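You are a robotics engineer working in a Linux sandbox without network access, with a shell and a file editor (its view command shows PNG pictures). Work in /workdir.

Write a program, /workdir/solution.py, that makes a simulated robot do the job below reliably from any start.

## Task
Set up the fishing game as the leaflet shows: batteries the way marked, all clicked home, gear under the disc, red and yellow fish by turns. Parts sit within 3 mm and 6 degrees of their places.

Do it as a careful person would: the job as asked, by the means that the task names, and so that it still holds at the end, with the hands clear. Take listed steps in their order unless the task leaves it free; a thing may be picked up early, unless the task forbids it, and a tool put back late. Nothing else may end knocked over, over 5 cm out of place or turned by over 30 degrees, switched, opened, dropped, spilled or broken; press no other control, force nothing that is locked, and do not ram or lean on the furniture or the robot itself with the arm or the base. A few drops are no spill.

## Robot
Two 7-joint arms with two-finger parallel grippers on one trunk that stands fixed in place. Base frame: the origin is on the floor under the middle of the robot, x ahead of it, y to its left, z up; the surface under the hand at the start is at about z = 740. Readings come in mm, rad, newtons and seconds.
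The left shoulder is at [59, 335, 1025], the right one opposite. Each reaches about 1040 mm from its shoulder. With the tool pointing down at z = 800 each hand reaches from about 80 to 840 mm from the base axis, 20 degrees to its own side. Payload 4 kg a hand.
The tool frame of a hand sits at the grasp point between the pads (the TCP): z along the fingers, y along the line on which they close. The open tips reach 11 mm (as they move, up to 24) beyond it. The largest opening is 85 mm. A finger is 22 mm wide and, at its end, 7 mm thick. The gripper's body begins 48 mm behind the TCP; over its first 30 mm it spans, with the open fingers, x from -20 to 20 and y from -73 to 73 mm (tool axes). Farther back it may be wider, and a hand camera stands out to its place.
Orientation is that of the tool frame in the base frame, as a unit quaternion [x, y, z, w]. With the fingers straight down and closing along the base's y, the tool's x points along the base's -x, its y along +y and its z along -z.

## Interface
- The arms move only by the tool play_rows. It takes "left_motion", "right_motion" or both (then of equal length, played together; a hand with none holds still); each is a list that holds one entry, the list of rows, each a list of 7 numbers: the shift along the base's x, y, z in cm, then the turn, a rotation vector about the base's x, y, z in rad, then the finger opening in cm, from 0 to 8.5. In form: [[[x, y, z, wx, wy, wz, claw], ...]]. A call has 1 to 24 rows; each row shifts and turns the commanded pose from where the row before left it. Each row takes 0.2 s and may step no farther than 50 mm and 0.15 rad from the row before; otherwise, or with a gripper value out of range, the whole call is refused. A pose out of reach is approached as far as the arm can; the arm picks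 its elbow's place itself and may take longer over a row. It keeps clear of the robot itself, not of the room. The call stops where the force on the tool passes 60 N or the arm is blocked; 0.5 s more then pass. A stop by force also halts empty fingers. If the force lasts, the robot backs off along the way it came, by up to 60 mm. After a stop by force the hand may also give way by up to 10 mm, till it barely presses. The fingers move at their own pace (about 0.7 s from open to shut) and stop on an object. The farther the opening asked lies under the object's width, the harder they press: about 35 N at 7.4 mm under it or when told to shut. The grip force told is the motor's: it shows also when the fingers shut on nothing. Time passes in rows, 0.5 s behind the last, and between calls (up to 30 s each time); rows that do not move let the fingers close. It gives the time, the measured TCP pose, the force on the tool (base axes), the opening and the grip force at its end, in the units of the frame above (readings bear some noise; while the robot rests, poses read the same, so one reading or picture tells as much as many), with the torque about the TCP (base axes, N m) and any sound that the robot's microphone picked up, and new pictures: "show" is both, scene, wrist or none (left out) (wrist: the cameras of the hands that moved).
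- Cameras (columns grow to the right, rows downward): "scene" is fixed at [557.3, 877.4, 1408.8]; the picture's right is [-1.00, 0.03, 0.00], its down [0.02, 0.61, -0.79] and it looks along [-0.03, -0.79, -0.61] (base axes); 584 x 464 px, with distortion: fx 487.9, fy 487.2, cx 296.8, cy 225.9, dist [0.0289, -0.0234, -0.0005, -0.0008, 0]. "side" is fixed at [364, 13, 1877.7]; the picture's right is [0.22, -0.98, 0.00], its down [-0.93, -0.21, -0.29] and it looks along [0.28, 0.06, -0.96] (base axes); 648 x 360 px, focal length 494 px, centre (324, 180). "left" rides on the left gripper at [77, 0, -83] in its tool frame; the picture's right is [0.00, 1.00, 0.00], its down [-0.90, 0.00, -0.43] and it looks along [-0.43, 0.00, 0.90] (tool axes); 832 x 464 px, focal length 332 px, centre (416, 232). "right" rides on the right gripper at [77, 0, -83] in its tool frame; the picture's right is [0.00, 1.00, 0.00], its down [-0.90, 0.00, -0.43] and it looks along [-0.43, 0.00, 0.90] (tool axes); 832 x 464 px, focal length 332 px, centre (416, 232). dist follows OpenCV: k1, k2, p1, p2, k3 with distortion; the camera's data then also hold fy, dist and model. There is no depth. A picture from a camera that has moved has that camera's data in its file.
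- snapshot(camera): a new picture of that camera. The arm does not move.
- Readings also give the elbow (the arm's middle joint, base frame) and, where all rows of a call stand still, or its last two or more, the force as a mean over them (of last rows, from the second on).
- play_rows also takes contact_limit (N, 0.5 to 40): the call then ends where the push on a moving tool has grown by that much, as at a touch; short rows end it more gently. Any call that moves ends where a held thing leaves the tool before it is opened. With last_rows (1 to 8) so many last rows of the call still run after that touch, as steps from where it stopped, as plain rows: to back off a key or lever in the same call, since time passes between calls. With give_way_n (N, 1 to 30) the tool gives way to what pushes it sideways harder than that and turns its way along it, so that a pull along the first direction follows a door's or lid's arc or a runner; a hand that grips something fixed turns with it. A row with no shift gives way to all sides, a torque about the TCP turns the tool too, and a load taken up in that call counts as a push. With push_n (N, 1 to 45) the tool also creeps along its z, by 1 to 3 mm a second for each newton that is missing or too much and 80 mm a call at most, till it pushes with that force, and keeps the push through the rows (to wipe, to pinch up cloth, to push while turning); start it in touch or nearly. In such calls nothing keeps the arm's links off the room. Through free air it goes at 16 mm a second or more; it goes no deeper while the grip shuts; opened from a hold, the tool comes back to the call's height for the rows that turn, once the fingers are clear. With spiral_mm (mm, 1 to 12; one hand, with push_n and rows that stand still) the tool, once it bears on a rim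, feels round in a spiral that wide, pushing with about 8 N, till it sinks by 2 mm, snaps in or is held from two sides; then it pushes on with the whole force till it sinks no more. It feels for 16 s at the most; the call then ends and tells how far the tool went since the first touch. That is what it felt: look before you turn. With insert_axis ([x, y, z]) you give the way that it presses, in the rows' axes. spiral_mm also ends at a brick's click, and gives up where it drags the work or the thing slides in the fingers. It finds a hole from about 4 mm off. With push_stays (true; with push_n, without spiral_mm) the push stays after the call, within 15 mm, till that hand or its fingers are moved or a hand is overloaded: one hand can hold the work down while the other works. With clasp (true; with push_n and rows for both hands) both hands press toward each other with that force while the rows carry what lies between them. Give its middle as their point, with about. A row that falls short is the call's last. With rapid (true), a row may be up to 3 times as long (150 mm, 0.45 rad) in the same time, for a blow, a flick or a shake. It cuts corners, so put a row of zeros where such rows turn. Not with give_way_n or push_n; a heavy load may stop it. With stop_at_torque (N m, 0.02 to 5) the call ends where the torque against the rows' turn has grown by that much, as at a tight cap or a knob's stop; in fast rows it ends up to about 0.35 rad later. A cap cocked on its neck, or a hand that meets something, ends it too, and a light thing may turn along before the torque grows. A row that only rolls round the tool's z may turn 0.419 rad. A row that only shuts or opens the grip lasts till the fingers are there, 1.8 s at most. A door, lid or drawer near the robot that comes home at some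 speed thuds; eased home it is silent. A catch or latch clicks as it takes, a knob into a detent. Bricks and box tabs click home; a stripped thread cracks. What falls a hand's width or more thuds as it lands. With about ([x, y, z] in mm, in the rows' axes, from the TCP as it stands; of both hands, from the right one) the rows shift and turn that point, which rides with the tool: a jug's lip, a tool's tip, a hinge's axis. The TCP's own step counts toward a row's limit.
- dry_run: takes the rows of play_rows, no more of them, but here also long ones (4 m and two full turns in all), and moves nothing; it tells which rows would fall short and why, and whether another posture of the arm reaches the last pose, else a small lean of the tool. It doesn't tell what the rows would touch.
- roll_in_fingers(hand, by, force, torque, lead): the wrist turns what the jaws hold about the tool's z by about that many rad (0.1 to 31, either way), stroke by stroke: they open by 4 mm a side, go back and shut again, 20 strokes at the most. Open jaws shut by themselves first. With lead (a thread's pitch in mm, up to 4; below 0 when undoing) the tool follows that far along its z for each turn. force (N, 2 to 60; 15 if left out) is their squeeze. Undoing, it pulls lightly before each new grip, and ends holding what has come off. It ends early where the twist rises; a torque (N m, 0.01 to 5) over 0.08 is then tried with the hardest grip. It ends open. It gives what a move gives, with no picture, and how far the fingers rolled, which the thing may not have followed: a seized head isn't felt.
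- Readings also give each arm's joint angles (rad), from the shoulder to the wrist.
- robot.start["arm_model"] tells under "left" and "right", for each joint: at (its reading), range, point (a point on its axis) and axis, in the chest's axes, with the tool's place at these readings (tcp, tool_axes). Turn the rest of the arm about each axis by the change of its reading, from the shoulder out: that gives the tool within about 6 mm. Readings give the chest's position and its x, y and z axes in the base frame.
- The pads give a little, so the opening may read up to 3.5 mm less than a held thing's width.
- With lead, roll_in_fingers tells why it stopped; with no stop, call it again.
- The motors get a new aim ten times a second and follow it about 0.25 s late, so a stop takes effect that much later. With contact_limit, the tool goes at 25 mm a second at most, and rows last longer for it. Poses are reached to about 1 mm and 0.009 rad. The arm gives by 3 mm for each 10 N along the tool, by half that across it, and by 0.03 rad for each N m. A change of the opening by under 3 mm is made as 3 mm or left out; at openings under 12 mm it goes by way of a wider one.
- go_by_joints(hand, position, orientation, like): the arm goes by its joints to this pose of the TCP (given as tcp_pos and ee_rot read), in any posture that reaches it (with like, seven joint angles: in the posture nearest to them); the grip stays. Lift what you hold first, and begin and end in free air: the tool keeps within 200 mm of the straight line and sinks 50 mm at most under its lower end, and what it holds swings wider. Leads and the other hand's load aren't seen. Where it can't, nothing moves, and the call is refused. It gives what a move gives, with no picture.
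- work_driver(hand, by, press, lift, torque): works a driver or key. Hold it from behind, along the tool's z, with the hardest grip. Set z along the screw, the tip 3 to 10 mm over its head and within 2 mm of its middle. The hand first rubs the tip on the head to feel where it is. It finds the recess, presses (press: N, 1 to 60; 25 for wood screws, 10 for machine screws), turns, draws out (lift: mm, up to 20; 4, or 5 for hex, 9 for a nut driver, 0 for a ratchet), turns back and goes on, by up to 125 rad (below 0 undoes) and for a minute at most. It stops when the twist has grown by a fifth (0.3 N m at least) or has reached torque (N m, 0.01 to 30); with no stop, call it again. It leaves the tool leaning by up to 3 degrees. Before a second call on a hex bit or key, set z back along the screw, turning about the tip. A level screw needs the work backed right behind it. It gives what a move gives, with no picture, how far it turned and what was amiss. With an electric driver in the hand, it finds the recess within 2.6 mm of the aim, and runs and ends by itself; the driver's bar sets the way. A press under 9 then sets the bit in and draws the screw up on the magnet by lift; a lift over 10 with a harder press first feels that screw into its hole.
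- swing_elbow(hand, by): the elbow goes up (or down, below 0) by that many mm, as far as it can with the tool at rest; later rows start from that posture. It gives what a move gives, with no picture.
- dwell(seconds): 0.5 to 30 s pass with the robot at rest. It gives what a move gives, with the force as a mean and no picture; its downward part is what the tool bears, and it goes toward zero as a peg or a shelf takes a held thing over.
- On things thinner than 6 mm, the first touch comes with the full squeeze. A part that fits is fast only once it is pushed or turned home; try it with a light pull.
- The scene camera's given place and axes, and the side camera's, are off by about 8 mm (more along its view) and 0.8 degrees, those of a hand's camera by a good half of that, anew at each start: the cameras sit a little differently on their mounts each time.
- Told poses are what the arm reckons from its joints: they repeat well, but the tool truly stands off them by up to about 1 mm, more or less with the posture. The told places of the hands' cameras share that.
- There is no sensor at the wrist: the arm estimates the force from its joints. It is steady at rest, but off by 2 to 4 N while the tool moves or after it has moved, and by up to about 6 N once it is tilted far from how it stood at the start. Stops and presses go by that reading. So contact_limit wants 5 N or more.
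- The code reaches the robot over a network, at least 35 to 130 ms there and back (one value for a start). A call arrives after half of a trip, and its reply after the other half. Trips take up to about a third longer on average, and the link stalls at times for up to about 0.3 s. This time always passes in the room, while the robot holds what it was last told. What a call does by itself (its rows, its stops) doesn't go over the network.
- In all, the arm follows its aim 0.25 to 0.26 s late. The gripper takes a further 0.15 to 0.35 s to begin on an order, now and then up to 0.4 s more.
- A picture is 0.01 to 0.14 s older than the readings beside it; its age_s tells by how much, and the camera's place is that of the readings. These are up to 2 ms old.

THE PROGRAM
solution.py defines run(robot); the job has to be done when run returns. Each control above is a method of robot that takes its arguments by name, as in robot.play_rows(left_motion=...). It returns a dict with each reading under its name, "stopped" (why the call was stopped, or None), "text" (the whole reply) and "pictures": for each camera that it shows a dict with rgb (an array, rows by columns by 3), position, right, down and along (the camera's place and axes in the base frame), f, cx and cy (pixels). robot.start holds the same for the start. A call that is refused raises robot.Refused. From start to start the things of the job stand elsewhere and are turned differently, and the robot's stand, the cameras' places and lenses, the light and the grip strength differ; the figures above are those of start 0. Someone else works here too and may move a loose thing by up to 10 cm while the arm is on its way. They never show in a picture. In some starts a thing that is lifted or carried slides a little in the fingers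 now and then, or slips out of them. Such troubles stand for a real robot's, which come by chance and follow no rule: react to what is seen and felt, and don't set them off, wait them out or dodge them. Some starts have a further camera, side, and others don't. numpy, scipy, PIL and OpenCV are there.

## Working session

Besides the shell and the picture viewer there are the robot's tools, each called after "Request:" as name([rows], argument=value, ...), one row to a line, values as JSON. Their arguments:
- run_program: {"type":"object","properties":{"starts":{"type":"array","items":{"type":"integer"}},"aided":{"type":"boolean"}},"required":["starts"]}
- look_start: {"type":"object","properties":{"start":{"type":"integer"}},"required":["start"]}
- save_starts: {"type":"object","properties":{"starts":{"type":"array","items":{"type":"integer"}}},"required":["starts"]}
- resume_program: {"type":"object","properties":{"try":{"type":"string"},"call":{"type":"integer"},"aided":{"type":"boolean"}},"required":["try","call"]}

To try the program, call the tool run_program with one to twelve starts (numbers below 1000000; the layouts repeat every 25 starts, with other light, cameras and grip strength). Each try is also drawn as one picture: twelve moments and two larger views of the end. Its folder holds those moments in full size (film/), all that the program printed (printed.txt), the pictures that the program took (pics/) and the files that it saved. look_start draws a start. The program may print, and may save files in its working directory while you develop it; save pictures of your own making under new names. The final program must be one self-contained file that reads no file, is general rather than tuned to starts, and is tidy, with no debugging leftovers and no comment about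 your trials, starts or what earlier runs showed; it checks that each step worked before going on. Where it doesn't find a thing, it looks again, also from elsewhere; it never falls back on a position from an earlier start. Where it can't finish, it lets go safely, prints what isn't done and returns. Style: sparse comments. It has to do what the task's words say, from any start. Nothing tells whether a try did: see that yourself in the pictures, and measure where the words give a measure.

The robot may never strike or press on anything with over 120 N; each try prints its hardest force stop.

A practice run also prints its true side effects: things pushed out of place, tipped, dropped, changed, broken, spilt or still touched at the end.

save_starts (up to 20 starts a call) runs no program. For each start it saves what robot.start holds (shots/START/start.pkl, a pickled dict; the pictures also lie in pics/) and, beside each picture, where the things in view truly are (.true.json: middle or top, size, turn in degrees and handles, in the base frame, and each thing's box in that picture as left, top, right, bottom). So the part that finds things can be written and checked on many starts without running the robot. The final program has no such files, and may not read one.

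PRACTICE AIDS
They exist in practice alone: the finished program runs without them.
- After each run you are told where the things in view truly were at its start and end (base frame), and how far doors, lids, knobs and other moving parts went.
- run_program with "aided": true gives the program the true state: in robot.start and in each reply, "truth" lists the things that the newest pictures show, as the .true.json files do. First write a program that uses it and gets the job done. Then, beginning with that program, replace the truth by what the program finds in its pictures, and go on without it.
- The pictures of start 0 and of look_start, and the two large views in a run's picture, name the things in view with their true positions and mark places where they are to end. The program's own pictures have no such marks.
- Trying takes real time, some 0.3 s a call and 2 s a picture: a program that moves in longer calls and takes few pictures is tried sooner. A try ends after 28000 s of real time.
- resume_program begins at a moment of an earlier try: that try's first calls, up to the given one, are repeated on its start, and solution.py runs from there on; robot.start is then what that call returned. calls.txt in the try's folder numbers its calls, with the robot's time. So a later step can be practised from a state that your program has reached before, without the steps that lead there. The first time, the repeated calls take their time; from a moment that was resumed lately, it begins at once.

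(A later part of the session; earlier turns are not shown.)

```bash
cd /workdir && cat src/35_scene*
```

```text
# ---------------------------------------------------------------- the things on the table

def on_table(points):
    x, y = points[..., 0], points[..., 1]
    return (x > 220) & (x < 1060) & (y > -740) & (y < 620)


class Relief:
    """A height map of some things."""

    def __init__(self, things):
        self.maps = {0: np.full((650, 900), TABLE, np.float32)}
        for thing in things:
            points = apply(thing.pose, thing.kind.skin)
            np.maximum.at(self.maps[0], self.cells(points), points[:, 2].astype(np.float32))
        self.maps[0] = cv2.morphologyEx(self.maps[0], cv2.MORPH_CLOSE, np.ones((3, 3), np.uint8))

    def cells(self, points):
        return tuple(np.clip((points[:, :2] + (0, 900)) // 2, 0, (649, 899)).astype(int).T)

    def heights(self, points, margin=0):
        if margin not in self.maps:
            disc = cv2.getStructuringElement(cv2.MORPH_ELLIPSE, (margin // 2 * 2 + 1,) * 2)
            self.maps[margin] = cv2.dilate(self.maps[0], disc)
        return self.maps[margin][self.cells(points)]

    def gap(self, points):
        """How high the lowest of the points are above what is under them."""
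        foot = points[:, 2].min()
        return foot - float(np.median(self.heights(points[points[:, 2] < foot + 1])))

    def sunk(self, points, margin=0):
        """The share of the points that are inside the things."""
        return np.mean(self.heights(points, margin) > points[:, 2] + 3)

    def overlap(self, points, margin):
        """How far the points must rise to be clear of all that comes within margin of them sideways."""
        return float((self.heights(points, margin) - points[:, 2]).max())


@dataclass(eq=False)
class Thing:
    """A thing with its pose, which is relative to its carrier once it is seated on one."""
    kind: Kind
    place: np.ndarray
    carrier: object = None
    sights: list = field(default_factory=list)
    votes: np.ndarray = 0
    view: View = None
    askew: bool = False
    doubted: bool = False
    fallen: bool = False

    @property
    def pose(self):
        return self.carrier.pose @ self.place if self.carrier else self.place

    @pose.setter
    def pose(self, pose):
        self.place = inverse(self.carrier.pose) @ pose if self.carrier else pose

    @property
    def middle(self):
        return apply(self.pose, self.kind.middle)

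    @property
    def guise(self):
        """The kind that it looks like: the side of an upturned battery mirrors what is round it."""
        return UPTURNED_BATTERY if self.kind is BATTERY and self.pose[2, 2] < -0.95 else self.kind

    def attach(self, carrier):
        pose, self.carrier = self.pose, carrier
        self.pose, self.sights, self.votes, self.askew = pose, [], self.votes / 5, False

    def refit(self, sights, spread, reaches=(6, 3, 2), axes=UPRIGHT):
        """Fits the pose; spread says how far it may shift along and turn about the axes."""
        pose, middle = self.pose, self.middle

        def changed(change):
            return nudged(pose, (change.reshape(2, 3) @ axes.T).ravel(), middle)
        change = fit(sights, lambda trial: [changed(trial)] * len(sights), spread, reaches)
        self.pose = changed(change)
        return change

    def spin(self, view, clear):
        """Turns the thing about its z to where its marks have shown best."""
        kind = self.kind
        marks = kind.marks @ turn(kind.spins[:, None] * Z).transpose(0, 2, 1)
        uv = view.project(apply(self.pose, marks))
        cue, seen = kind.cue(sample(view.rgb, uv)), sample(clear.astype(np.float32), uv)
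        eye = apply(inverse(self.pose), view.pose[:3, 3]) - kind.marks.mean(0)
        if kind.cue is paleness:
            seen = seen * np.clip(5 * (marks * (1, 1, 0.08) / 12) @ unit(eye) - 0.5, 0, 1)
        if seen.max() > 0.5 and self.pose[2, 2] > 0.8:
            self.votes = self.votes + (seen * (cue - np.median(cue[seen > 0.5]) - 0.1)).sum(1) / norm(eye) ** 3
            best = self.votes.argmax()
            self.place, self.votes = self.place @ flat(0, 0, 0, kind.spins[best]), np.roll(self.votes, -best)


def blobs(mask):
    """Pixel count and middle of each patch, largest first."""
    solid = cv2.morphologyEx(mask.astype(np.uint8), cv2.MORPH_OPEN, np.ones((3, 3), np.uint8))
    _, _, stats, middles = cv2.connectedComponentsWithStats(solid)
    return sorted(zip(stats[1:, cv2.CC_STAT_AREA], middles[1:]), key=lambda blob: -blob[0])[:12]


def best_pose(view, kind, uv, floor, tones, clear):
    """The resting pose near a pixel that matches the picture best, and its match."""
    def tried(pose, slack, yaw=0):
        pose = turned_about(pose, Z * yaw, apply(pose, kind.middle))
        match, seen, pose = likeness(view, kind, pose, tones, clear, slack * kind.radius + 4)
        return match + 0.15 * (seen - 1), pose

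    def best(options, count):
        return sorted(options, key=first, reverse=True)[:count]
    results = []
    for rest in kind.rests:
        place = view.ground(uv, apply(kind.resting(rest, 0 * X, floor), kind.middle)[2])
        sweeps = [range(0, 360, 15), [0], [-10, -5, 0, 5, 10], [-2, 0, 2]]
        if kind.round and abs(rest[2, 2]) > 0.9:
            sweeps = [[0]] * 4
        options = [(0, kind.resting(rest, place, floor))]
        for yaws, slack, count in zip(sweeps, (0.6, 0.2, 0.1, 0.05), (8, 2, 1, 1)):
            options = best([tried(pose, slack, yaw) for _, pose in options for yaw in yaws], count)
        results.append((options[0][0] - 0.06 * (rest is not kind.rests[0]), options[0][1]))
    return best(results, 1)[0]


def spots_in_space(kind, pictures, place):
    """The points near a place at which several pictures show the kind's tone, best first."""
    grid = np.mgrid[-250:251:5, -250:251:5, 5:100:5].T + np.r_[place[:2], TABLE]
    grid, size = grid.reshape(-1, grid.shape[2], 3), np.median(np.ptp(kind.hull, axis=0))
    shown = np.sort([sample(cv2.GaussianBlur(np.float32((tones & kind.tone > 0) & clear), (0, 0), 0.4 * size),
                            view.project(grid)) for view, tones, clear in pictures], axis=0)
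    support = np.sqrt(shown).sum(0) * (shown[-2] > 0.15) * on_table(grid)
    for _ in range(3):
        if support.max() > 0:
            spot = grid.reshape(-1, 3)[support.argmax()]
            support[norm(grid - spot) < kind.radius + 15] = 0
            yield spot


def pose_in_space(kind, pictures, spot, floors):
    """The pose near a spot, at any slant, that matches several pictures best, and its match."""
    def compared(pose, slack):
        return [likeness(view, kind, pose, tones, clear, slack) for view, tones, clear in pictures]

    def judged(pose):
        match, seen = np.array([result[:2] for result in compared(pose, 1)]).T
        return match @ seen / max(seen.sum(), 1.7), pose

    def centred(pose, slack):
        middle = apply(pose, kind.middle)
        stiffness, pull = 0.003 * np.eye(3), 0
        for (view, _, _), (match, seen, found) in zip(pictures, compared(pose, slack)):
            ray = unit(middle - view.pose[:3, 3])
            across = match ** 2 * seen * (np.eye(3) - np.outer(ray, ray))
            stiffness, pull = stiffness + across, pull + across @ (found - pose)[:3, 3]
        return judged(shifted(pose, np.linalg.solve(stiffness, pull)))

    def sharpened(pose):
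        thing = Thing(kind, pose @ flat(0, 0, 0, heading(pose[2]) + 90) if kind is ROD else pose)
        thing.refit([(view, kind.pieces, clear, 1) for view, _, clear in pictures], (6, 6, 6, 8, 8, 8), (6, 4, 3, 2, 2))
        shares = [view.edges(kind.pieces, thing.pose, clear, 1)[3] for view, _, clear in pictures]
        skin = apply(thing.pose, kind.skin)
        unlikely = 3 * floors.sunk(skin) + np.clip(-(floors.overlap(skin, 0) + 3) / 30, 0, 0.25)
        unlikely += np.interp(norm(kind.righting(pose[:3, :3])), (0, 90, 120), (0, 0.15, 1))
        if kind is COVER and pose[2, 2] > 0.5:
            handle = np.mean([view.edges(kind.pieces[2:], thing.pose, clear, 2)[3] for view, _, clear in pictures])
            unlikely += np.interp(handle, (0.08, 0.28), (0.2, -0.2))
        return judged(thing.pose)[0] + np.mean(shares) - unlikely, thing.pose

    def rested(pose):
        pose = turned_about(pose, kind.righting(pose[:3, :3]), apply(pose, kind.middle))
        return shifted(pose, -floors.gap(apply(pose, kind.skin)) * Z)

    def distinct(options, count):
        kept = []
        for match, pose in sorted(options, key=first, reverse=True):
            if len(kept) < count and all(angle_between(pose[:3, 2], other[:3, 2]) > 25 for _, other in kept):
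                kept.append((match, pose))
        return kept
    chance = np.random.default_rng(0)
    slants = [turn(Z * yaw) @ turn(chance.normal(0, 12, 3)) @ rest for rest in kind.rests for yaw in range(0, 360, 10)]
    slants += list(Rotation.random(200, chance).as_matrix())
    options = [centred(frame(spot - axes @ kind.middle, axes), 0.6 * kind.radius + 4) for axes in slants]
    for spread, count in ((14, 10), (9, 8), (5, 6), (3, 5)):
        options = [max([(match, pose)] + [centred(turned_about(pose, lean, apply(pose, kind.middle)), 8)
                                          for lean in chance.normal(0, spread, (16, 3))], key=first)
                   for match, pose in distinct(options, count)]
    flip = turned_about(np.eye(4), 180 * X, Z * (kind.pieces[0][0].min(0) + kind.pieces[0][0].max(0)) / 2)
    best = max((sharpened(trial) for _, pose in options for trial in (pose, rested(pose))), key=first)
    return judged(max(best, sharpened(best[1] @ flip), sharpened(rested(best[1] @ flip)), key=first)[1])


def rough_base(view, kind, clear):
    spots = [uv for area, uv in blobs(grown((view.tones & BLUE > 0) & clear, 1))[:3]
             if area > 1500 and on_table(view.ground(uv, TABLE))]
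    return max((best_pose(view, kind, uv, TABLE, view.tones, clear) for uv in spots), key=first, default=(0, None))


def shows_bore(view, pose):
    bore, face = (sample(view.rgb, view.project(apply(pose, points))).mean()
                  for points in (box(-2, 2, -2, 2, 11, 11), circle(8, 11)))
    return bore < 0.75 * face


def tooth_offset(view, pose):
    """By how many degrees the gear's twelve teeth are turned from the pose, whichever face is up."""
    ring = circle(13, 11, step=0.5)
    wave = sample(view.rgb, view.project(apply(pose, ring)))[:, 0] @ (ring @ (1, 1j, 0)) ** 12
    return abs(wrap(np.angle(wave, deg=True) / 12 - 7.5, 15))


def find_leaflet(views):
    """Seen from above, the leaflet's foot is a long pale strip at the same place in all views."""
    x, y = np.mgrid[650:1050:3, -500:500:3]
    grid = np.dstack([x, y, np.full(x.shape, TABLE)])
    total, count = 0.0067, 0.01
    for view in views:
        colours, clear = (sample(image, view.project(grid)) for image in (view.rgb, view.clear.astype(np.float32)))
        total, count = total + clear * np.clip(colours[..., 2] / (colours[..., 0] + 1e-3), 0.66, 0.8), count + clear
    results = []
    for yaw in range(-20, 21):
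        back, side = np.tensordot(turn(-yaw * Z)[:2, :2], np.mgrid[-99:100:3, -240:241:3], 1)
        paper = (back > 0) & (back < 15) & (abs(side) < 210)
        around = (abs(back) < 15) & (abs(side) < 235) & ~paper
        step = cv2.filter2D(total / count, -1, paper / paper.sum() - around / around.sum())
        results.append((step.max(), flat(*grid.reshape(-1, 3)[step.argmax()], yaw)))
    step, pose = max(results, key=first)
    return [Thing(LEAFLET, pose)] if step > 0.035 else []


def calibrate(camera, views, base):
    """Corrects the camera's mount by its views of the base and of the finger pads."""
    mount, edge = camera.mount, np.zeros(SHAPE, bool)
    edge[:335] = True
    sights = [(view, BASE.pieces, ~grown(~view.clear, 25), 1) for view in views]
    sights += [(view, [(corners(pad), HOLE) for pad in pads(view.width)], edge, 1 / len(views)) for view in views]

    def poses_for(change):
        undo = mount @ inverse(mount @ frame(change[:3], turn(change[3:6])))
        moved = base @ flat(change[6], change[7], 0, change[8])
        return ([view.tool @ undo @ inverse(view.tool) @ moved for view in views]
                + [view.tool @ undo for view in views])
    spread = [6, 6, 6, 0.6, 0.6, 0.6, 30, 30, 10]
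    change = fit(sights[:len(views)], poses_for, spread, (30, 30, 20, 12, 6, 3))
    change = fit(sights, poses_for, spread, (8, 4, 2), change)
    shares = np.reshape([view.edges(pieces, pose, clear, 2)[3]
                         for (view, pieces, clear, _), pose in zip(sights, poses_for(change))], (2, -1))
    if shares[0].min() > 0.65 and shares[1].max() > 0.55:
        camera.mount, camera.calibrated = mount @ frame(change[:3], turn(change[3:6])), True


def explain(view, thing, tones, clear):
    """Takes a known thing out of the picture."""
    pieces = thing.kind.pieces + ([] if isinstance(thing.carrier, Thing) else thing.kind.patches)
    for tone in {tone for _, tone in pieces}:
        area = grown(view.paint([piece for piece in pieces if piece[1] == tone], thing.pose), 3)
        if thing.kind in FLOORS:
            tones[area] &= ~np.uint16(tone)
        else:
            clear[area] = False


class Scene:
    def __init__(self):
        self.things, self.kept = [], {}
        self.base, self.held = Thing(BASE, np.eye(4), doubted=True), None
        self.seated, self.due, self.emptied = [], set(), set()

    def of(self, *kinds):
        return [thing for thing in self.things if thing.kind in kinds]

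    def loose(self, kind):
        return [thing for thing in self.of(kind) if not thing.carrier and not thing.doubted]

    def riders(self, thing):
        """The fish in the disc, which are followed as part of it."""
        return [part for part in self.seated if part.carrier is thing and thing.kind is DISC]

    def relief(self, *without):
        without += (self.held, *[thing for thing in self.seated if thing.kind is BATTERY])
        return Relief([thing for thing in self.things if thing not in without])

    def in_the_way(self, kind, pose):
        """The loose parts that lie where a thing of this kind is to go."""
        room = Relief([Thing(kind, pose)])
        return [thing for thing in self.things if thing.kind.grips and not thing.carrier
                and room.heights(apply(thing.pose, thing.kind.skin)).max() > TABLE]

    def floors(self, kind):
        """The relief of what a thing of this kind may lie on."""
        things = [thing for thing in self.of(*FLOORS)
                  if kind.grips and thing.kind is not kind and thing is not self.held]
        key = np.round([thing.pose[:3] * (50, 50, 50, 0.3) for thing in things]).tobytes()
        if key not in self.kept:
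            self.kept = {**dict(list(self.kept.items())[-4:]), key: Relief(things)}

    def clear_for(self, view, thing):
        """The pixels at which nothing comes between the camera and the thing."""
        for other in [thing] + self.things:
            if other not in view.depth:
                view.depth[other] = view.depths(apply(other.pose, other.kind.skin))
        own = np.where(view.depth[thing] < 9999, view.depth[thing], norm(thing.middle - view.pose[:3, 3]))
        others = [other for other in self.things if other not in [thing] + self.riders(thing)]
        nearest = np.min([own] + [view.depth[other] for other in others], axis=0)
        return view.clear & (nearest > own - 4).repeat(4, 0).repeat(4, 1)

    def settle(self, thing):
        """Rests a thing squarely on what is under it, if it nearly does."""
        kind, axes = thing.kind, thing.pose[:3, :3]
        lean = kind.righting(axes)
        square = norm(lean) < (2 if kind is ROD and axes[2, 2] < 0.5 else 9)
        if square:
            thing.pose = turned_about(thing.pose, lean, thing.middle)
        gap = self.floors(kind).gap(apply(thing.pose, kind.skin))
        if (-15 if square else -4) < gap < (25 if kind is ROD and axes[2, 2] > 0.98 else 5):
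            thing.pose = shifted(thing.pose, -gap * Z)

    def follow(self, view, thing):
        """Fits the thing to the picture; false if it is not there, None if the picture cannot tell."""
        kind, clear = thing.guise, self.clear_for(view, thing)
        if kind is BASE or kind is DISC and thing in self.seated:
            return self.trace(view, thing, clear)
        sight = (view, kind.pieces, clear, 1)
        match, seen, pose = likeness(view, kind, thing.pose, view.tones, clear, 12)
        if seen < 0.45:
            return None
        if match < (0.8 if kind is DISC else 0.5):
            return None if match > 0.2 and (seen < 0.8 or kind is ROD) and kind is not DISC else False
        distance = norm(view.pose[:3, 3] - thing.middle)
        if thing.view and distance > 280 and seen < 0.7 and kind.grips:
            return None
        if kind is COVER and seen > 0.8:
            other, _, crosswise = likeness(view, kind, pose @ flat(0, 0, 0, 90), view.tones, clear, 4)
            thing.votes += (match - other) * (seen - 0.8) / distance ** 3
            pose, thing.votes = crosswise if thing.votes < 0 else pose, abs(thing.votes)
        fits = []
        for start in (shifted(pose, thing.middle - apply(pose, kind.middle)), pose):
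            thing.pose = start
            thing.refit([sight], (5, 5, 0.1, 0.1, 0.1, 1 if kind.round else 10))
            fits.append((view.edges(kind.pieces, thing.pose, clear, 1)[3], thing.pose))
        thing.pose = pose = max(fits, key=first)[1]
        thing.view = view
        if kind.grips and distance < 280 and seen > 0.7 and not thing.carrier:
            thing.sights = thing.sights[-2:] + [sight]
            if len(thing.sights) > 1:
                thing.refit(thing.sights, (6, 6, 4, 5, 5, 10))
            if min(old.edges(pieces, thing.pose, free, 2)[3] for old, pieces, free, _ in thing.sights) < 0.4:
                thing.pose, thing.sights = pose, [sight]
        if not thing.carrier and not thing.askew:
            self.settle(thing)
        if kind.marks is not None:
            thing.spin(view, clear)
        thing.refit([sight], (5, 5, 0.3, 0.1, 0.1, 10), (4, 2))
        return True

    def sits(self, view, part):
        """Whether a seated part shows just where it belongs; None if the picture cannot tell."""
        kind, place, middle = part.kind, part.place, part.middle
        found = self.follow(view, part)
        if found:
            near, clear = norm(part.middle - middle) < (3.5 if kind.radius < 40 else 7), self.clear_for(view, part)
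            part.refit([(view, kind.pieces, clear, 1)], (2, 2, 0.3, 1, 1, 1), (4, 2))
            found = bool(near and view.edges(kind.pieces, part.pose, clear, 2)[3] > 0.56)
        part.place = place
        return found

    def trace(self, view, thing, clear):
        """Follows the base or the disc on it by edges alone, of which a small part is enough."""
        pieces = thing.kind.pieces + [(apply(part.place, points), tone)
                                      for part in self.riders(thing) for points, tone in part.kind.pieces]
        if len(view.outline(pieces, thing.pose, clear)[0]) < 50:
            return None
        before, sights = thing.place, [(view, pieces, clear, 1)]
        for spin in (0, 7, -7, 14, -14, 21, -21, 28, -28) if thing.carrier else [0]:
            if thing.carrier:
                thing.place = flat(0, 0, before[2, 3], heading(before[:, 0]) + spin)
                thing.refit(sights, (1, 1, 0.01, 0.01, 0.01, 5), (12, 6, 3, 2))
            else:
                thing.place = flat(*before[:2, 3], TABLE, heading(before[:, 0]))
                thing.refit(sights, (3, 3, 0.3, 0.1, 0.1, 2), (10, 5, 3, 2))
            points, _, _, share = view.edges(pieces, thing.pose, clear, 2)
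            thing.match = len(points), share  # dbg
            if share > 0.5 and (thing.kind.moved(before, thing.place) < 6 or share > 0.62 and len(points) > 90):
                thing.view, thing.doubted = view, False
                return True
        thing.place = before
        if share > 0.62 and not thing.carrier:
            return None
        thing.doubted = True
        return False

    def search(self, view, kind, tones, clear):
        for area, uv in blobs((tones & kind.tone > 0) & clear):
            place = view.ground(uv, TABLE + 20)
            size = np.sqrt(area) * apply(inverse(view.pose), place)[2] / FOCAL
            if not on_table(place) or size < 0.3 * np.median(np.ptp(kind.hull, axis=0)):
                continue
            match, pose = best_pose(view, kind, uv, TABLE, tones, clear)
            gap = self.floors(kind).gap(apply(pose, kind.skin))
            if gap < -3 and match > 0.3:
                match, pose = best_pose(view, kind, uv, TABLE - gap, tones, clear)
            thing = Thing(kind, pose)
            if match < 0.5 or not self.follow(view, thing):
                continue
            match, seen, _ = likeness(view, kind, thing.pose, tones, self.clear_for(view, thing) & clear)
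            thing.match = np.round([match, seen], 2)  # dbg
            if kind is GEAR and not shows_bore(view, thing.pose):
                continue
            if match + 0.15 * (seen - 1) > 0.68 and self.floors(kind).sunk(apply(thing.pose, kind.skin)) < 0.3:
                self.things.append(thing)
                explain(view, thing, tones, clear)

    def search_base(self, view):
        """Looks for the base together with the parts that are on it."""
        whole, clear = copy(BASE), view.clear
        whole.pieces = BASE.pieces + [
            (apply(inverse(self.base.pose) @ thing.pose, points), tone if thing.kind in FLOORS and tone < HOLE else ANY)
            for thing in self.seated for points, tone in thing.kind.pieces]
        if self.held:
            clear = clear & (view.paint(self.held.kind.pieces, self.held.pose) == 0)
        match, pose = rough_base(view, whole, clear)
        if match > 0.65:
            found = Thing(whole, pose)
            found.refit([(view, whole.pieces, clear, 1)], (10, 10, 0.1, 0.1, 0.1, 10), (20, 10, 5, 3))
            points, _, _, share = view.edges(whole.pieces, found.pose, clear, 3)
            if share > 0.55 and len(points) > 120:
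                self.base.pose, self.base.view, self.base.doubted = found.pose, view, False
                view.depth.clear()
                self.things += [self.base] * (self.base not in self.things)

    def search_holder(self, view, holder, tones, clear):
        """Finds the end at which the rods stand. Till one is needed or taken, they count as there even unseen."""
        for yaw, sign in ((0, 1), (180, -1)) if holder.view is view else ():
            tubes = [holder.pose @ flat(0, 0, 0, yaw) @ flat(*at, 10) for at in TUBES]
            holder.votes += sign * sum(likeness(view, ROD, tube, view.tones, view.clear, 5)[0] ** 2 for tube in tubes)
        if holder.votes < 0:
            holder.pose, holder.votes = holder.pose @ flat(0, 0, 0, 180), -holder.votes
        self.things = [thing for thing in self.things if thing.kind is not ROD or thing.view]
        for at in TUBES:
            rod = Thing(ROD, holder.pose @ flat(*at, 10))
            self.things = [other for other in self.things if other.kind is not ROD or other.carrier
                           or other.view is view or not 6 < norm(other.middle - rod.middle) < 25]
            if all(norm(other.middle - rod.middle) > 25 for other in self.of(ROD)):
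                found = self.follow(view, rod)
                if found is False and ROD in self.due:
                    self.emptied.add(at)
                if found or ROD not in self.due or at not in self.emptied and len(self.of(ROD)) < ROD.count:
                    self.things.append(rod)
                    explain(view, rod, tones, clear)

    def unexplained(self, view):
        tones, clear = view.tones.copy(), view.clear.copy()
        covered = [{DISC: GEAR, COVER: BATTERY}.get(thing.kind) for thing in self.seated]
        for thing in self.things:
            if thing.kind not in covered:
                explain(view, thing, tones, clear)
        return tones, clear

    def verdicts(self, thing, views):
        """For each picture that has the thing's place in sight, whether it bears the pose out."""
        for view in views:
            clear = self.clear_for(view, thing)
            match, seen, _ = likeness(view, thing.guise, thing.pose, view.tones, clear, 1)
            if seen > 0.6:
                yield match > 0.65 and view.edges(thing.guise.pieces, thing.pose, clear, 3)[3] > 0.45

    def hunt(self, kind, place, views, known):
        """Finds a part that may lie in any way, in pictures of one place from several sides."""
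        for thing in [thing for thing in self.things if thing.kind.grips and not thing.carrier]:
            skin, verdicts = apply(thing.pose, thing.kind.skin), list(self.verdicts(thing, views))
            plain = skin[:, 2].min() < TABLE + 2 or thing.kind is ROD and thing.pose[2, 2] > 0.98
            sunk = self.floors(thing.kind).sunk(skin)
            if thing in known:
                if verdicts.count(False) > (0 if sunk > 0.1 else 1):
                    self.things.remove(thing)
            elif not (plain and sunk < 0.005 and verdicts and all(verdicts)):
                self.things.remove(thing)
        if any(thing not in known for thing in self.loose(kind)):
            return
        pictures = [(view, *self.unexplained(view)) for view in views]
        for spot in spots_in_space(kind, pictures, place):
            thing = Thing(kind, frame(spot - kind.rests[0] @ kind.middle + 8 * Z, kind.rests[0]), view=views[0])
            near = [(view, tones, clear & self.clear_for(view, thing)) for view, tones, clear in pictures]
            match, pose = pose_in_space(kind, near, spot, self.floors(kind))
            thing.pose = pose = shifted(pose, max(TABLE - apply(pose, kind.hull)[:, 2].min(), 0) * Z)
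            thing.match = round(match, 2)  # dbg
            if match > 0.55 and on_table(thing.middle) and self.relief().overlap(apply(pose, kind.skin), 4) > -10:
                self.settle(thing)
                thing.askew = kind.moved(pose, thing.pose) > 3.5
                thing.pose = pose if thing.askew else thing.pose
                thing.sights = [(view, kind.pieces, clear, 1) for view, _, clear in near
                                if view.edges(kind.pieces, pose, clear, 2)[3] > 0.45]
                self.things.append(thing)
                return
        if kind is BATTERY:
            self.hunt_upturned(views)

    def hunt_upturned(self, views):
        for view in views:
            self.search(view, UPTURNED_BATTERY, *self.unexplained(view))
            for thing in self.of(UPTURNED_BATTERY):
                thing.kind = BATTERY
                verdicts = [self.follow(other, thing) for other in views]
                if verdicts.count(True) < 2 or False in verdicts:
                    self.things.remove(thing)

    def notice(self, view):
        """Brings the list of things up to date with a new picture."""
        if self.base in self.things:
            self.follow(view, self.base)
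        if self.base.doubted:
            self.search_base(view)
        if self.base.doubted:
            return
        for disc in self.of(DISC):
            if disc in self.seated:
                self.follow(view, disc)
        for kind in KINDS:
            for thing in self.loose(kind):
                if self.follow(view, thing) is False:
                    self.things.remove(thing)
        tones, clear = self.unexplained(view)
        for kind in KINDS:
            for holder in self.of(HOLDER) if kind is ROD else ():
                self.search_holder(view, holder, tones, clear)
            sure = [thing for thing in self.of(kind) if (thing.view is view or thing.carrier) and not thing.fallen]
            if len(sure) < kind.count:
                self.search(view, kind, tones, clear)
```

```bash
cd /workdir && cat src/60_job.py
```

```text
# ---------------------------------------------------------------- the job

OFFSETS = [0 * X, 0 * X] + [sign * way for way in (1.3 * X, 1.3 * Y, 3.5 * X, 3 * Y, 6.5 * X) for sign in (1, -1)]


def close_to(a, b, distance, angle):
    return norm(a[:3, 3] - b[:3, 3]) < distance and turn_between(a, b) < angle


class Job:
    def __init__(self, robot):
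        self.arms = [Arm(robot, "left"), Arm(robot, "right")]
        self.scene = Scene()
        self.planner = Planner(self.scene, self.arms)
        self.arm, self.seats, self.troubles = self.arms[1], [], 0
        self.view = self.first_hold = self.lost = None
        self.known = []

    # ---- moving and looking

    def go(self, *poses, look=False, **options):
        if look:
            options.update(rest=2, show="wrist")
        if not self.arm.move(*poses, **options):
            self.check_hold()
            self.planner.failed.append((self.arm, poses[-1]))
            raise Trouble(f"the {self.arm.name} arm stopped short")
        self.check_hold()
        if look:
            self.view = View(*self.arm.picture())
            if self.scene.held:
                self.see_held()
            self.scene.notice(self.view)

    def check_hold(self):
        if self.scene.held and self.arm.width < self.arm.opening + 2:
            self.lost, self.scene.held = self.scene.held, None
            self.lost.attach(None)
            self.scene.things.remove(self.lost)
            raise Trouble(f"the {self.lost.kind.name} has slipped out of the fingers")

    def way_to(self, goal):
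        """Poses that lead to the goal, with a part in the hand by way of a detour if that is the safer."""
        arm, held = self.arm, self.scene.held
        if held and norm(goal[:2, 3] - arm.aim[:2, 3]) > 80:
            start, end = (apply(pose @ held.place, held.kind.middle) for pose in (arm.aim, goal))
            radius = norm((apply(held.pose, held.kind.hull) - held.middle)[:, :2]).max()
            for corner in self.planner.routes(start, end, radius)[:15]:
                out, back = norm((corner - start)[:2]), norm((end - corner)[:2])
                poses = arm.path([goal], 29 * norm((end - start)[:2]) / (out + back))
                aside = (corner - (back * start + out * end) / (out + back)) * (1, 1, 0)
                parts = np.interp(np.linspace(0, out + back, len(poses) + 1), (0, out, out + back), (0, 1, 0))
                poses = [shifted(pose, part * aside) for pose, part in zip(poses, parts[1:])]
                if all(self.planner.has_room(arm, pose) and arm.strain(arm.eased(pose), 1.1) < np.inf
                       for pose in poses):
                    return poses
        return arm.path([goal], 29)

    def travel(self, goal, look=True):
        """Goes to the goal, or to a pose above it, over all that is near the way or may be moved there."""
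        arm, relief = self.arm, self.scene.relief()
        movable = Relief([thing for thing in self.scene.things
                          if thing.kind.grips and not thing.carrier and thing.middle[2] < TABLE + 40])
        body = np.vstack([WRIST[::2], *fingers(round(arm.opening))])
        if self.scene.held:
            body = np.vstack([body, apply(self.scene.held.place, self.scene.held.kind.hull)])
        poses = [arm.aim] + self.way_to(goal)
        for _ in range(2):
            overlaps = [max(relief.overlap(apply(pose, body), 30), movable.overlap(apply(pose, body), 100))
                        for pose in poses]
            needs = np.array(poses)[:, 2, 3] + np.maximum(np.add(overlaps, 18), 0)
            tops = np.minimum(np.maximum.accumulate(needs), np.maximum.accumulate(needs[::-1])[::-1])
            poses = [arm.eased(shifted(pose, (top - pose[2, 3]) * Z))
                     for pose, top in zip(poses, maximum_filter1d(tops, 5))]
        poses = self.column(arm.aim, poses[0][2, 3]) + poses
        # The elbow wanders off as the tool turns, and faster if the tool leans.
        leaning = angle_between(np.array(poses)[:, :3, 2], -Z).max() > 25
        stage = 8 if leaning else len(poses) if self.scene.held else 12
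        for done in range(0, len(poses), stage):
            arm.raise_elbow(110 if self.scene.held else 50)
            self.go(*poses[done:done + stage], look=look and done + stage >= len(poses))
        arm.raise_elbow(110)

    def column(self, foot, top):
        """Poses straight up from the foot to the height top."""
        return [self.arm.eased(shifted(foot, rise * Z)) for rise in spaced(0, top - foot[2, 3], 35)]

    def come_down(self, goal):
        poses = self.column(goal, self.arm.aim[2, 3])[::-1]
        self.go(*poses[:-1] or poses, rest=2)
        self.go(poses[-1], step=10, look=True, contact_limit=12)

    def over(self, goal):
        """Whether the hand is in the column over the goal."""
        return close_to(self.arm.eased(shifted(goal, (self.arm.aim[2, 3] - goal[2, 3]) * Z)), self.arm.aim, 8, 12)

    def mend_posture(self):
        arm, here = self.arm, self.arm.aim
        for x, y, z in ((400, 360, 1060), (340, 380, 1080), (440, 480, 1020)):
            if arm.flipped:
                free = pointing_down((x, y * arm.side, z), 90 * arm.side)
                with suppress(Trouble):
                    self.travel(free, look=False)
                with suppress(Trouble):
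                    if arm.pose[2, 3] > TABLE + 200:
                        arm.unwind(free)
                        self.travel(arm.eased(pointing_down(here[:3, 3], 90 * arm.side)), look=False)

    def use(self, arm):
        if arm is not self.arm:
            self.travel(self.arm.home, look=False)
            self.arm = arm

    def look_at(self, place, yaw, height=200):
        """A look at a place on the table; the yaw counts from the shoulder's bearing."""
        if not self.scene.held:
            self.use(min(self.arms, key=lambda arm: norm(place - arm.shoulder[:2]) - 130 * (arm is self.arm)))
        away = place - self.arm.shoulder[:2]
        place = self.arm.shoulder[:2] + unit(away) * np.clip(norm(away), 330, 760)
        place[1] = np.clip(place[1], -480 if self.arm.side < 0 else -220, 480 if self.arm.side > 0 else 220)
        self.travel(self.arm.eased(pointing_down((*place, TABLE + height), heading(away) + self.arm.side * yaw)))

    def look_around(self, place):
        for yaw in (180, 70, 290):
            self.look_at(place[:2], yaw, 160)
            yield self.view

    def searching(self, kind):
        """Looks near the hand, then all over the table, at last closely and from several sides."""
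        here = self.arm.pose[:2, 3]
        spots = sorted((np.array((x, y)) for x in (420, 720) for y in (-430, -140, 140, 430)),
                       key=lambda spot: norm(spot - here))
        if kind is BASE:
            yield self.look_at(self.scene.base.middle[:2], 180, 250)
        for place, yaw in [(here, 180), (here, 70), (here, 290)] + [(spot, 180) for spot in spots]:
            yield self.look_at(place, yaw, 250)
        for place in spots:
            yield self.seek(kind, place) if kind.grips else self.look_at(place, 70, 250)

    def find(self, kind):
        for _ in chain([None], self.searching(kind)):
            if self.scene.loose(kind):
                return self.scene.loose(kind)
        raise Missing(f"no {kind.name} is to be seen")

    def seek(self, kind, place):
        self.scene.hunt(kind, place, list(self.look_around(place)), self.known)

    def risk(self, thing):
        """Notes the part that has to be looked for if the next step fails."""
        self.lost, self.known = thing, [other for other in self.scene.things if other is not thing]

    # ---- first looks

    def snap(self, pose):
        self.travel(pose, look=False)
        self.go(self.arm.aim, rest=1, show="wrist")
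        return self.arm.picture()

    def calibrate_arm(self, shots):
        arm = self.arm
        for x, y in ((580, 230), (520, 60), (620, -60), (450, 200)):
            shots.append(self.snap(arm.eased(pointing_down((x, y * arm.side, 1020), -90 * arm.side))))
            view = View(*shots[-1])
            match, base = rough_base(view, BASE, view.clear)
            if match < 0.55:
                continue
            for yaw in (-90 * arm.side, 90 * arm.side):
                away = apply(base, BASE.middle)[:2] - polar(10, yaw) - arm.shoulder[:2]
                place = arm.shoulder[:2] + unit(away) * min(norm(away), 660)
                shots.append(self.snap(pointing_down((*place, 935), yaw)))
            views = [View(*shot) for shot in shots[-3:]]
            match, base = max((rough_base(view, BASE, view.clear) for view in views), key=first)
            calibrate(arm.camera, views, base)
            if arm.camera.calibrated:
                return
        raise Missing("the base is not to be seen")

    def survey(self):
        shots = [arm.picture() for arm in self.arms]
        for shot in shots:
            View(*shot)
        for arm in self.arms:
            self.arm = arm
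            self.mend_posture()
            shots.append(self.snap(pointing_down((580, 360 * arm.side, 1020), 90 * arm.side)))
        for arm in self.arms:
            self.travel(self.arm.home, look=False)
            self.arm = arm
            self.calibrate_arm(shots)
        views = [View(*shot) for shot in shots]
        self.scene.things += find_leaflet(views)
        for view in views:
            self.scene.notice(view)

    def read_mark(self, y):
        """The heading, on the base, of the red plus end of the battery that is drawn in a bay."""
        base = self.scene.base
        for yaw in (None, 180, 90, 270):
            self.find(BASE)
            if yaw:
                self.look_at(apply(base.pose, (132, y, 0))[:2], yaw, 170)
                self.find(BASE)
            ends = [base.view.project(apply(base.pose, box(x - 4, x + 4, y - 5, y + 5, 20, 20, 1))) for x in (140, 124)]
            outer, inner = ((sample(base.view.tones, np.round(end)) & RED > 0).mean() for end in ends)
            if abs(outer - inner) > 0.3:
                return 0 if outer > inner else 180
        raise Missing("the marks in the battery bays cannot be read")

    # ---- taking

    def measure_hold(self):
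        """Measures how the part lies between the fingers."""
        thing, view = self.scene.held, self.view
        axes, clear = view.tool[:3, :3], self.scene.clear_for(view, thing)
        sights = [(view, thing.kind.pieces, clear, 1)]
        thing.refit(sights, (3, 0.3, 0.2, 0.3, 0.3, 0.5), (10, 4, 2), axes)
        if thing.kind.marks is not None:
            thing.spin(view, clear)
            thing.refit(sights, (1, 0.3, 0.1, 0.1, 0.1, 3), (3, 2), axes)
        self.first_hold = thing.place, view
        del view.depth[thing]

    def see_held(self):
        thing = self.scene.held
        if not self.first_hold:
            self.measure_hold()
            return
        thing.place = slid(thing.kind, *self.first_hold, self.view)
        if thing.kind is GEAR:
            # It may turn between the pads once it is off the table.
            thing.votes = 0
            self.measure_hold()

    def approach(self, seat):
        """Brings a hand over a part for the seat, till a close look bears the plan out."""
        thing = None
        for _ in range(12):
            self.mend_posture()
            self.find(BASE)
            things = self.find(seat.kind)
            strays = [stray for stray in self.scene.in_the_way(BASE, self.scene.base.pose) if stray in things]
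            things, daring = (strays, 2) if strays else (things, min(self.troubles // 2, 2))
            plan = self.planner.next_move([thing] if thing in things else things, seat, daring)
            if not plan.arm:
                self.risk(things[0])
                self.drag(things[0])
                continue
            thing = plan.thing
            hover = shifted(thing.pose @ inverse(plan.hold), HOVER * Z)
            self.use(plan.arm)
            self.arm.opening = self.planner.gape(plan.width)
            if not self.over(hover):
                self.travel(hover)
                if self.scene.base.doubted:
                    self.planner.failed.append((self.arm, hover))
            elif abs(self.arm.aim[2, 3] - hover[2, 3]) > 15:
                self.come_down(hover)
            elif thing.view is self.view:
                return plan
            else:
                self.planner.failed.append((self.arm, hover))
        raise Trouble(f"no hand can take the {seat.kind.name}")

    def touch(self, arm, tool, thing, force, rise=0):
        """Brings the shut fingers down on a part that stands up to rise above the pose; gives how high they end."""
        self.use(arm)
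        arm.opening, planned = 0, thing.pose
        if not self.over(tool):
            self.travel(shifted(tool, HOVER * Z))
            tool = shifted(tool, thing.middle - apply(planned, thing.kind.middle))
            if thing not in self.scene.things or not self.over(tool):
                raise Trouble(f"the {thing.kind.name} has moved")
        self.go(*self.column(shifted(tool, (rise + 7) * Z), arm.aim[2, 3])[::-1], step=12, rest=3)
        arm.move(shifted(tool, -(6 + 0.7 * force) * Z), step=min(force / 5, 2.5), contact_limit=force)
        return arm.pose[2, 3] - tool[2, 3]

    def drag(self, thing):
        if thing.view is not self.view or not thing.sights:
            self.look_at(thing.middle[:2], 180, 160)
        arm, tool, way = self.planner.dragging(thing)
        self.touch(arm, tool, thing, 5)
        arm.move(shifted(arm.aim, way * Z), shifted(arm.aim, way), step=5, rest=2, contact_limit=20)
        self.go(shifted(arm.aim, 15 * Z), step=5)
        thing.pose, thing.sights = shifted(thing.pose, (arm.pose - tool)[:3, 3] * (1, 1, 0)), []
        arm.opening = 50
        self.travel(arm.eased(shifted(arm.aim, HOVER * Z)))

    def take(self, plan):
        arm, thing = self.arm, plan.thing
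        tool = thing.pose @ inverse(plan.hold)
        self.go(shifted(tool, (arm.aim[2, 3] - tool[2, 3]) * Z), shifted(tool, 35 * Z), step=20, rest=2)
        self.risk(thing)
        touched = not arm.move(tool, step=5, rest=2, contact_limit=8, show="wrist")
        view = View(*arm.picture())
        if touched and arm.pose[2, 3] > tool[2, 3] + 2.5:
            self.planner.failed.append((arm, tool))
            raise Trouble(f"the fingers met something above the {thing.kind.name}")
        if view.edges(thing.guise.pieces, thing.pose, self.scene.clear_for(view, thing), 10)[3] < 0.25:
            raise Trouble(f"the {thing.kind.name} is not between the fingers")
        if touched:
            self.go(shifted(arm.aim, 1.5 * Z))
        arm.set_fingers(plan.width - 9)
        if abs(arm.width - plan.width) > 3:
            self.planner.failed.append((arm, tool))
            arm.set_fingers(self.planner.gape(plan.width))
            raise Trouble(f"the fingers did not close on the {thing.kind.name}")
        thing.attach(arm)
        thing.place[1, 3] = plan.hold[1, 3]
        self.scene.held, arm.clicked = thing, False
        self.scene.due.add(thing.kind)
        self.first_hold = self.lost = None
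        self.go(arm.aim, look=True)
        self.go(shifted(arm.aim, 36 * Z), step=9)

    # ---- putting

    def line_up(self, plan):
        """Brings the held part over its seat; gives the plan as the last close look has it."""
        seat, thing, arm = plan.seat, plan.thing, self.arm
        for _ in range(8):
            if seat.carrier:
                self.find(BASE)
            plan = self.planner.transfer(thing, [(0, seat)], self.scene.relief())
            if not plan.arm or self.scene.in_the_way(thing.kind, plan.goal):
                break
            hover = shifted(plan.goal @ inverse(thing.place), (seat.depth + 14) * Z)
            if not self.over(hover):
                self.travel(hover)
            elif abs(arm.aim[2, 3] - hover[2, 3]) > 8:
                self.come_down(hover)
            elif not seat.carrier or seat.carrier.view is self.view:
                return plan
            else:
                self.planner.failed.append((arm, hover))
        raise Trouble(f"the {seat.kind.name} cannot be lined up as it is held")

    def put(self, plan):
        """Lowers the part into its seat and lets go; where it stands on a rim, tries again beside."""
        arm, seat, thing = self.arm, plan.seat, plan.thing
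        for offset in OFFSETS if seat.carrier else OFFSETS[:1]:
            plan = self.line_up(plan)
            tool = plan.goal @ inverse(thing.place)
            tool = shifted(tool, turn(Z * heading(tool[:3, 0])) @ offset)
            entry = shifted(tool, (seat.depth + 4) * Z)
            self.go(shifted(tool, (arm.aim[2, 3] - tool[2, 3]) * Z), entry, step=8, rest=2)
            arm.aim = arm.pose
            arm.move(entry, entry, shifted(tool, (0 if seat.release else -4) * Z), step=2.5, rest=1, contact_limit=7)
            self.check_hold()
            short = arm.pose[2, 3] - tool[2, 3]
            self.short = short  # dbg
            if short < seat.play:
                break
            self.go(shifted(tool, (seat.depth + 14) * Z), step=8, look=True)
        else:
            self.planner.failed.append((arm, tool))
            raise Trouble(f"the {seat.kind.name} does not go in")
        if seat.carrier and seat.carrier.kind is DISC:
            self.true_up(seat.carrier)
        self.let_go()
        if seat.carrier:
            self.enter(seat, thing)
        self.go(shifted(arm.aim, 15 * Z), step=5)
        self.go(shifted(tool, HOVER * Z), step=15, look=True)

    def true_up(self, disc):
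        """Turns the disc back to its place by the fish that the hand holds in it."""
        for _ in range(3):
            if abs(heading(disc.place[:, 0])) > 1.2:
                back = np.clip(-heading(disc.place[:, 0]), -4, 4)
                self.go(turned_about(self.arm.aim, back * Z, disc.middle), step=1.5, look=True)

    def enter(self, seat, thing):
        """Notes a part as being in its seat."""
        spin = wrap(heading((inverse(seat.pose) @ thing.pose)[:, 0]), thing.kind.period) if thing.kind.round else 0
        thing.attach(seat.carrier)
        thing.place = shifted(seat.place, seat.proud * Z) @ flat(0, 0, 0, spin)
        self.scene.seated.append(thing)
        seat.part = thing

    def let_go(self):
        self.scene.held.attach(None)
        self.scene.held = None
        self.arm.set_fingers(self.arm.width + (4 if self.arm.width > 13 else 10))

    def in_place(self, seat, lead=1):
        """Whether the part is in its seat; looks from other sides till the views that say so have this lead."""
        votes = 0
        self.off = []  # dbg
        for _ in chain([self.view], self.look_around(seat.part.middle)):
            self.find(BASE)
            votes += {True: 1, None: 0, False: -1}[self.scene.sits(self.view, seat.part)]
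            self.off += [votes, 0]  # dbg
            if votes >= lead:
                break
        return votes >= 0

    def press(self, seat, force):
        """Presses the part with shut fingers; tells whether it went down to its place."""
        relief = self.scene.relief(seat.part)
        arm, tool = self.planner.touching(top_of(seat.kind, seat.pose), heading(seat.carrier.pose[:, 0]), relief)
        if not arm:
            raise Trouble(f"no hand can press the {seat.kind.name}")
        arm.clicked = False
        down = self.touch(arm, tool, seat.part, force, seat.proud) < 2.5
        self.short = arm.pose[2, 3] - tool[2, 3]  # dbg
        self.go(shifted(arm.aim, 20 * Z), step=10)
        if down:
            seat.part.place[2, 3] = seat.place[2, 3]
        arm.opening = 40
        self.go(shifted(arm.aim, (HOVER - 20) * Z), look=True)
        return down

    def send_home(self, seat):
        if seat.clicks:
            return self.press(seat, 22) and self.arm.clicked or self.press(seat, 32)
        if seat.kind is GEAR:
            return (not seat.part.fallen or self.press(seat, 8)) and tooth_offset(self.view, seat.pose) < 4.5
        return True

    # ---- troubles

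    def set_down(self):
        """Puts what the hand holds on the table or, failing that, on whatever is under it."""
        arm, thing, relief = self.arm, self.scene.held, self.scene.relief()
        spots = [(cost + 5 * rank, spot) for rank, rest in enumerate(thing.kind.rests)
                 for cost, spot in self.planner.spots(thing, rest, relief)]
        plan = self.planner.transfer(thing, spots, relief)
        with suppress(Trouble):
            if plan.arm:
                self.put(plan)
        if self.scene.held:
            arm.move(shifted(arm.aim, (TABLE - arm.aim[2, 3]) * Z), step=4, contact_limit=7)
            self.let_go()
            self.risk(thing)

    def recover(self, seat):
        """Frees the hand, and looks for a part that is not where it was thought to be."""
        if self.scene.held:
            self.set_down()
        self.travel(self.arm.eased(shifted(self.arm.aim, max(TABLE + 170 - self.arm.aim[2, 3], 0) * Z)), look=False)
        self.arm.opening = 70
        self.mend_posture()
        lost, self.lost = self.lost, None
        for thing in self.scene.things:
            thing.sights = []
        self.travel(self.arm.aim)
        if not lost:
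            return
        over_seat = self.scene.loose(BASE) and norm((lost.middle - apply(seat.pose, seat.kind.middle))[:2]) < 15
        if over_seat and lost.kind is not DISC:
            self.scene.things = [thing for thing in self.scene.things if thing in self.known] + [lost]
            self.enter(seat, lost)
            lost.fallen = True
        else:
            self.seek(lost.kind, lost.middle)

    def unseat(self, seat):
        """Gives up a part that does not sit as it should, and finds out how it lies."""
        part, seat.part, seat.home = seat.part, None, False
        self.scene.seated.remove(part)
        self.scene.things = [thing for thing in self.scene.things if thing is not part]
        print(f"The {part.kind.name} does not sit in its place.")
        self.seek(part.kind, part.middle)

    # ---- the steps

    def fill(self, seat):
        if not seat.part:
            plan = self.approach(seat)
            self.take(plan)
            self.put(plan)
            seat.home = bool(seat.part) and seat.clicks and self.arm.clicked
        if seat.part and not seat.home:
            seat.home = self.in_place(seat, 2 if self.troubles else 1) and self.send_home(seat)
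            seat.part.fallen = False
            if not seat.home:
                self.unseat(seat)
        return seat.home

    def fit_part(self, seat):
        upset, self.troubles = False, 0
        self.scene.due.add(seat.kind)
        for _ in range(16):
            try:
                if upset:
                    self.recover(seat)
                    upset = False
                if self.fill(seat):
                    return
            except Trouble as trouble:
                upset, self.troubles = True, self.troubles + 1
                print(f"Trying again: {trouble}.")
        raise Missing(f"the {seat.kind.name} could not be fitted")

    def lay_out(self):
        """The leaflet's steps, in its order."""
        base = self.scene.base
        for y, release in ((15, 9.3), (-15, 14)):
            place = flat(132, y, 32.8, self.read_mark(y)) @ frame((-0.7, 0, 0), ON_SIDE)
            self.seats.append(Seat(BATTERY, base, place, 8, clicks=True, release=release, proud=9))
        self.seats += [Seat(COVER, base, flat(132, 0, 28), 18, np.inf, clicks=True),
                       Seat(GEAR, base, flat(58, 0, 20), 11, np.inf),
                       Seat(DISC, base, flat(0, 0, 23), 42, np.inf),
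                       Seat(CAP, base, flat(0, 0, 64), 9, clicks=True),
                       *[Seat(RED_FISH, None, flat(*at, 12), 15, 0.8) for at in POCKETS[::2]],
                       *[Seat(YELLOW_FISH, None, flat(*at, 12), 15, 0.8) for at in POCKETS[1::2]],
                       *[Seat(ROD, base, flat(*at, 20), 30, 0.8) for at in SOCKETS]]

    def assemble(self):
        self.survey()
        self.lay_out()
        for _ in range(3):
            for seat in self.seats:
                if not seat.carrier:
                    seat.carrier, = [thing for thing in self.scene.seated if thing.kind is DISC]
                self.fit_part(seat)
            for yaw in (90, 270):
                self.look_at(self.scene.base.middle[:2], yaw, 190)
                for seat in self.seats:
                    if seat.kind in (RED_FISH, YELLOW_FISH, ROD) and seat.part and not self.in_place(seat):
                        self.unseat(seat)
            if all(seat.home for seat in self.seats):
                return
        raise Missing("some parts do not stay in their places")

    def stand_clear(self):
        for _ in range(3):
            with suppress(Trouble, Missing):
                if self.scene.held:
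                    self.set_down()
                self.travel(self.arm.home, look=False)
                return


def run(robot):
    job = Job(robot)
    try:
        job.assemble()
    except Exception as problem:
        left = ", ".join(seat.kind.name for seat in job.seats if not seat.home) if job.seats else "all parts"
        print(f"Stopped: {problem}. Not fitted: {left or 'nothing, but the last check is not done'}.")
    job.stand_clear()
```

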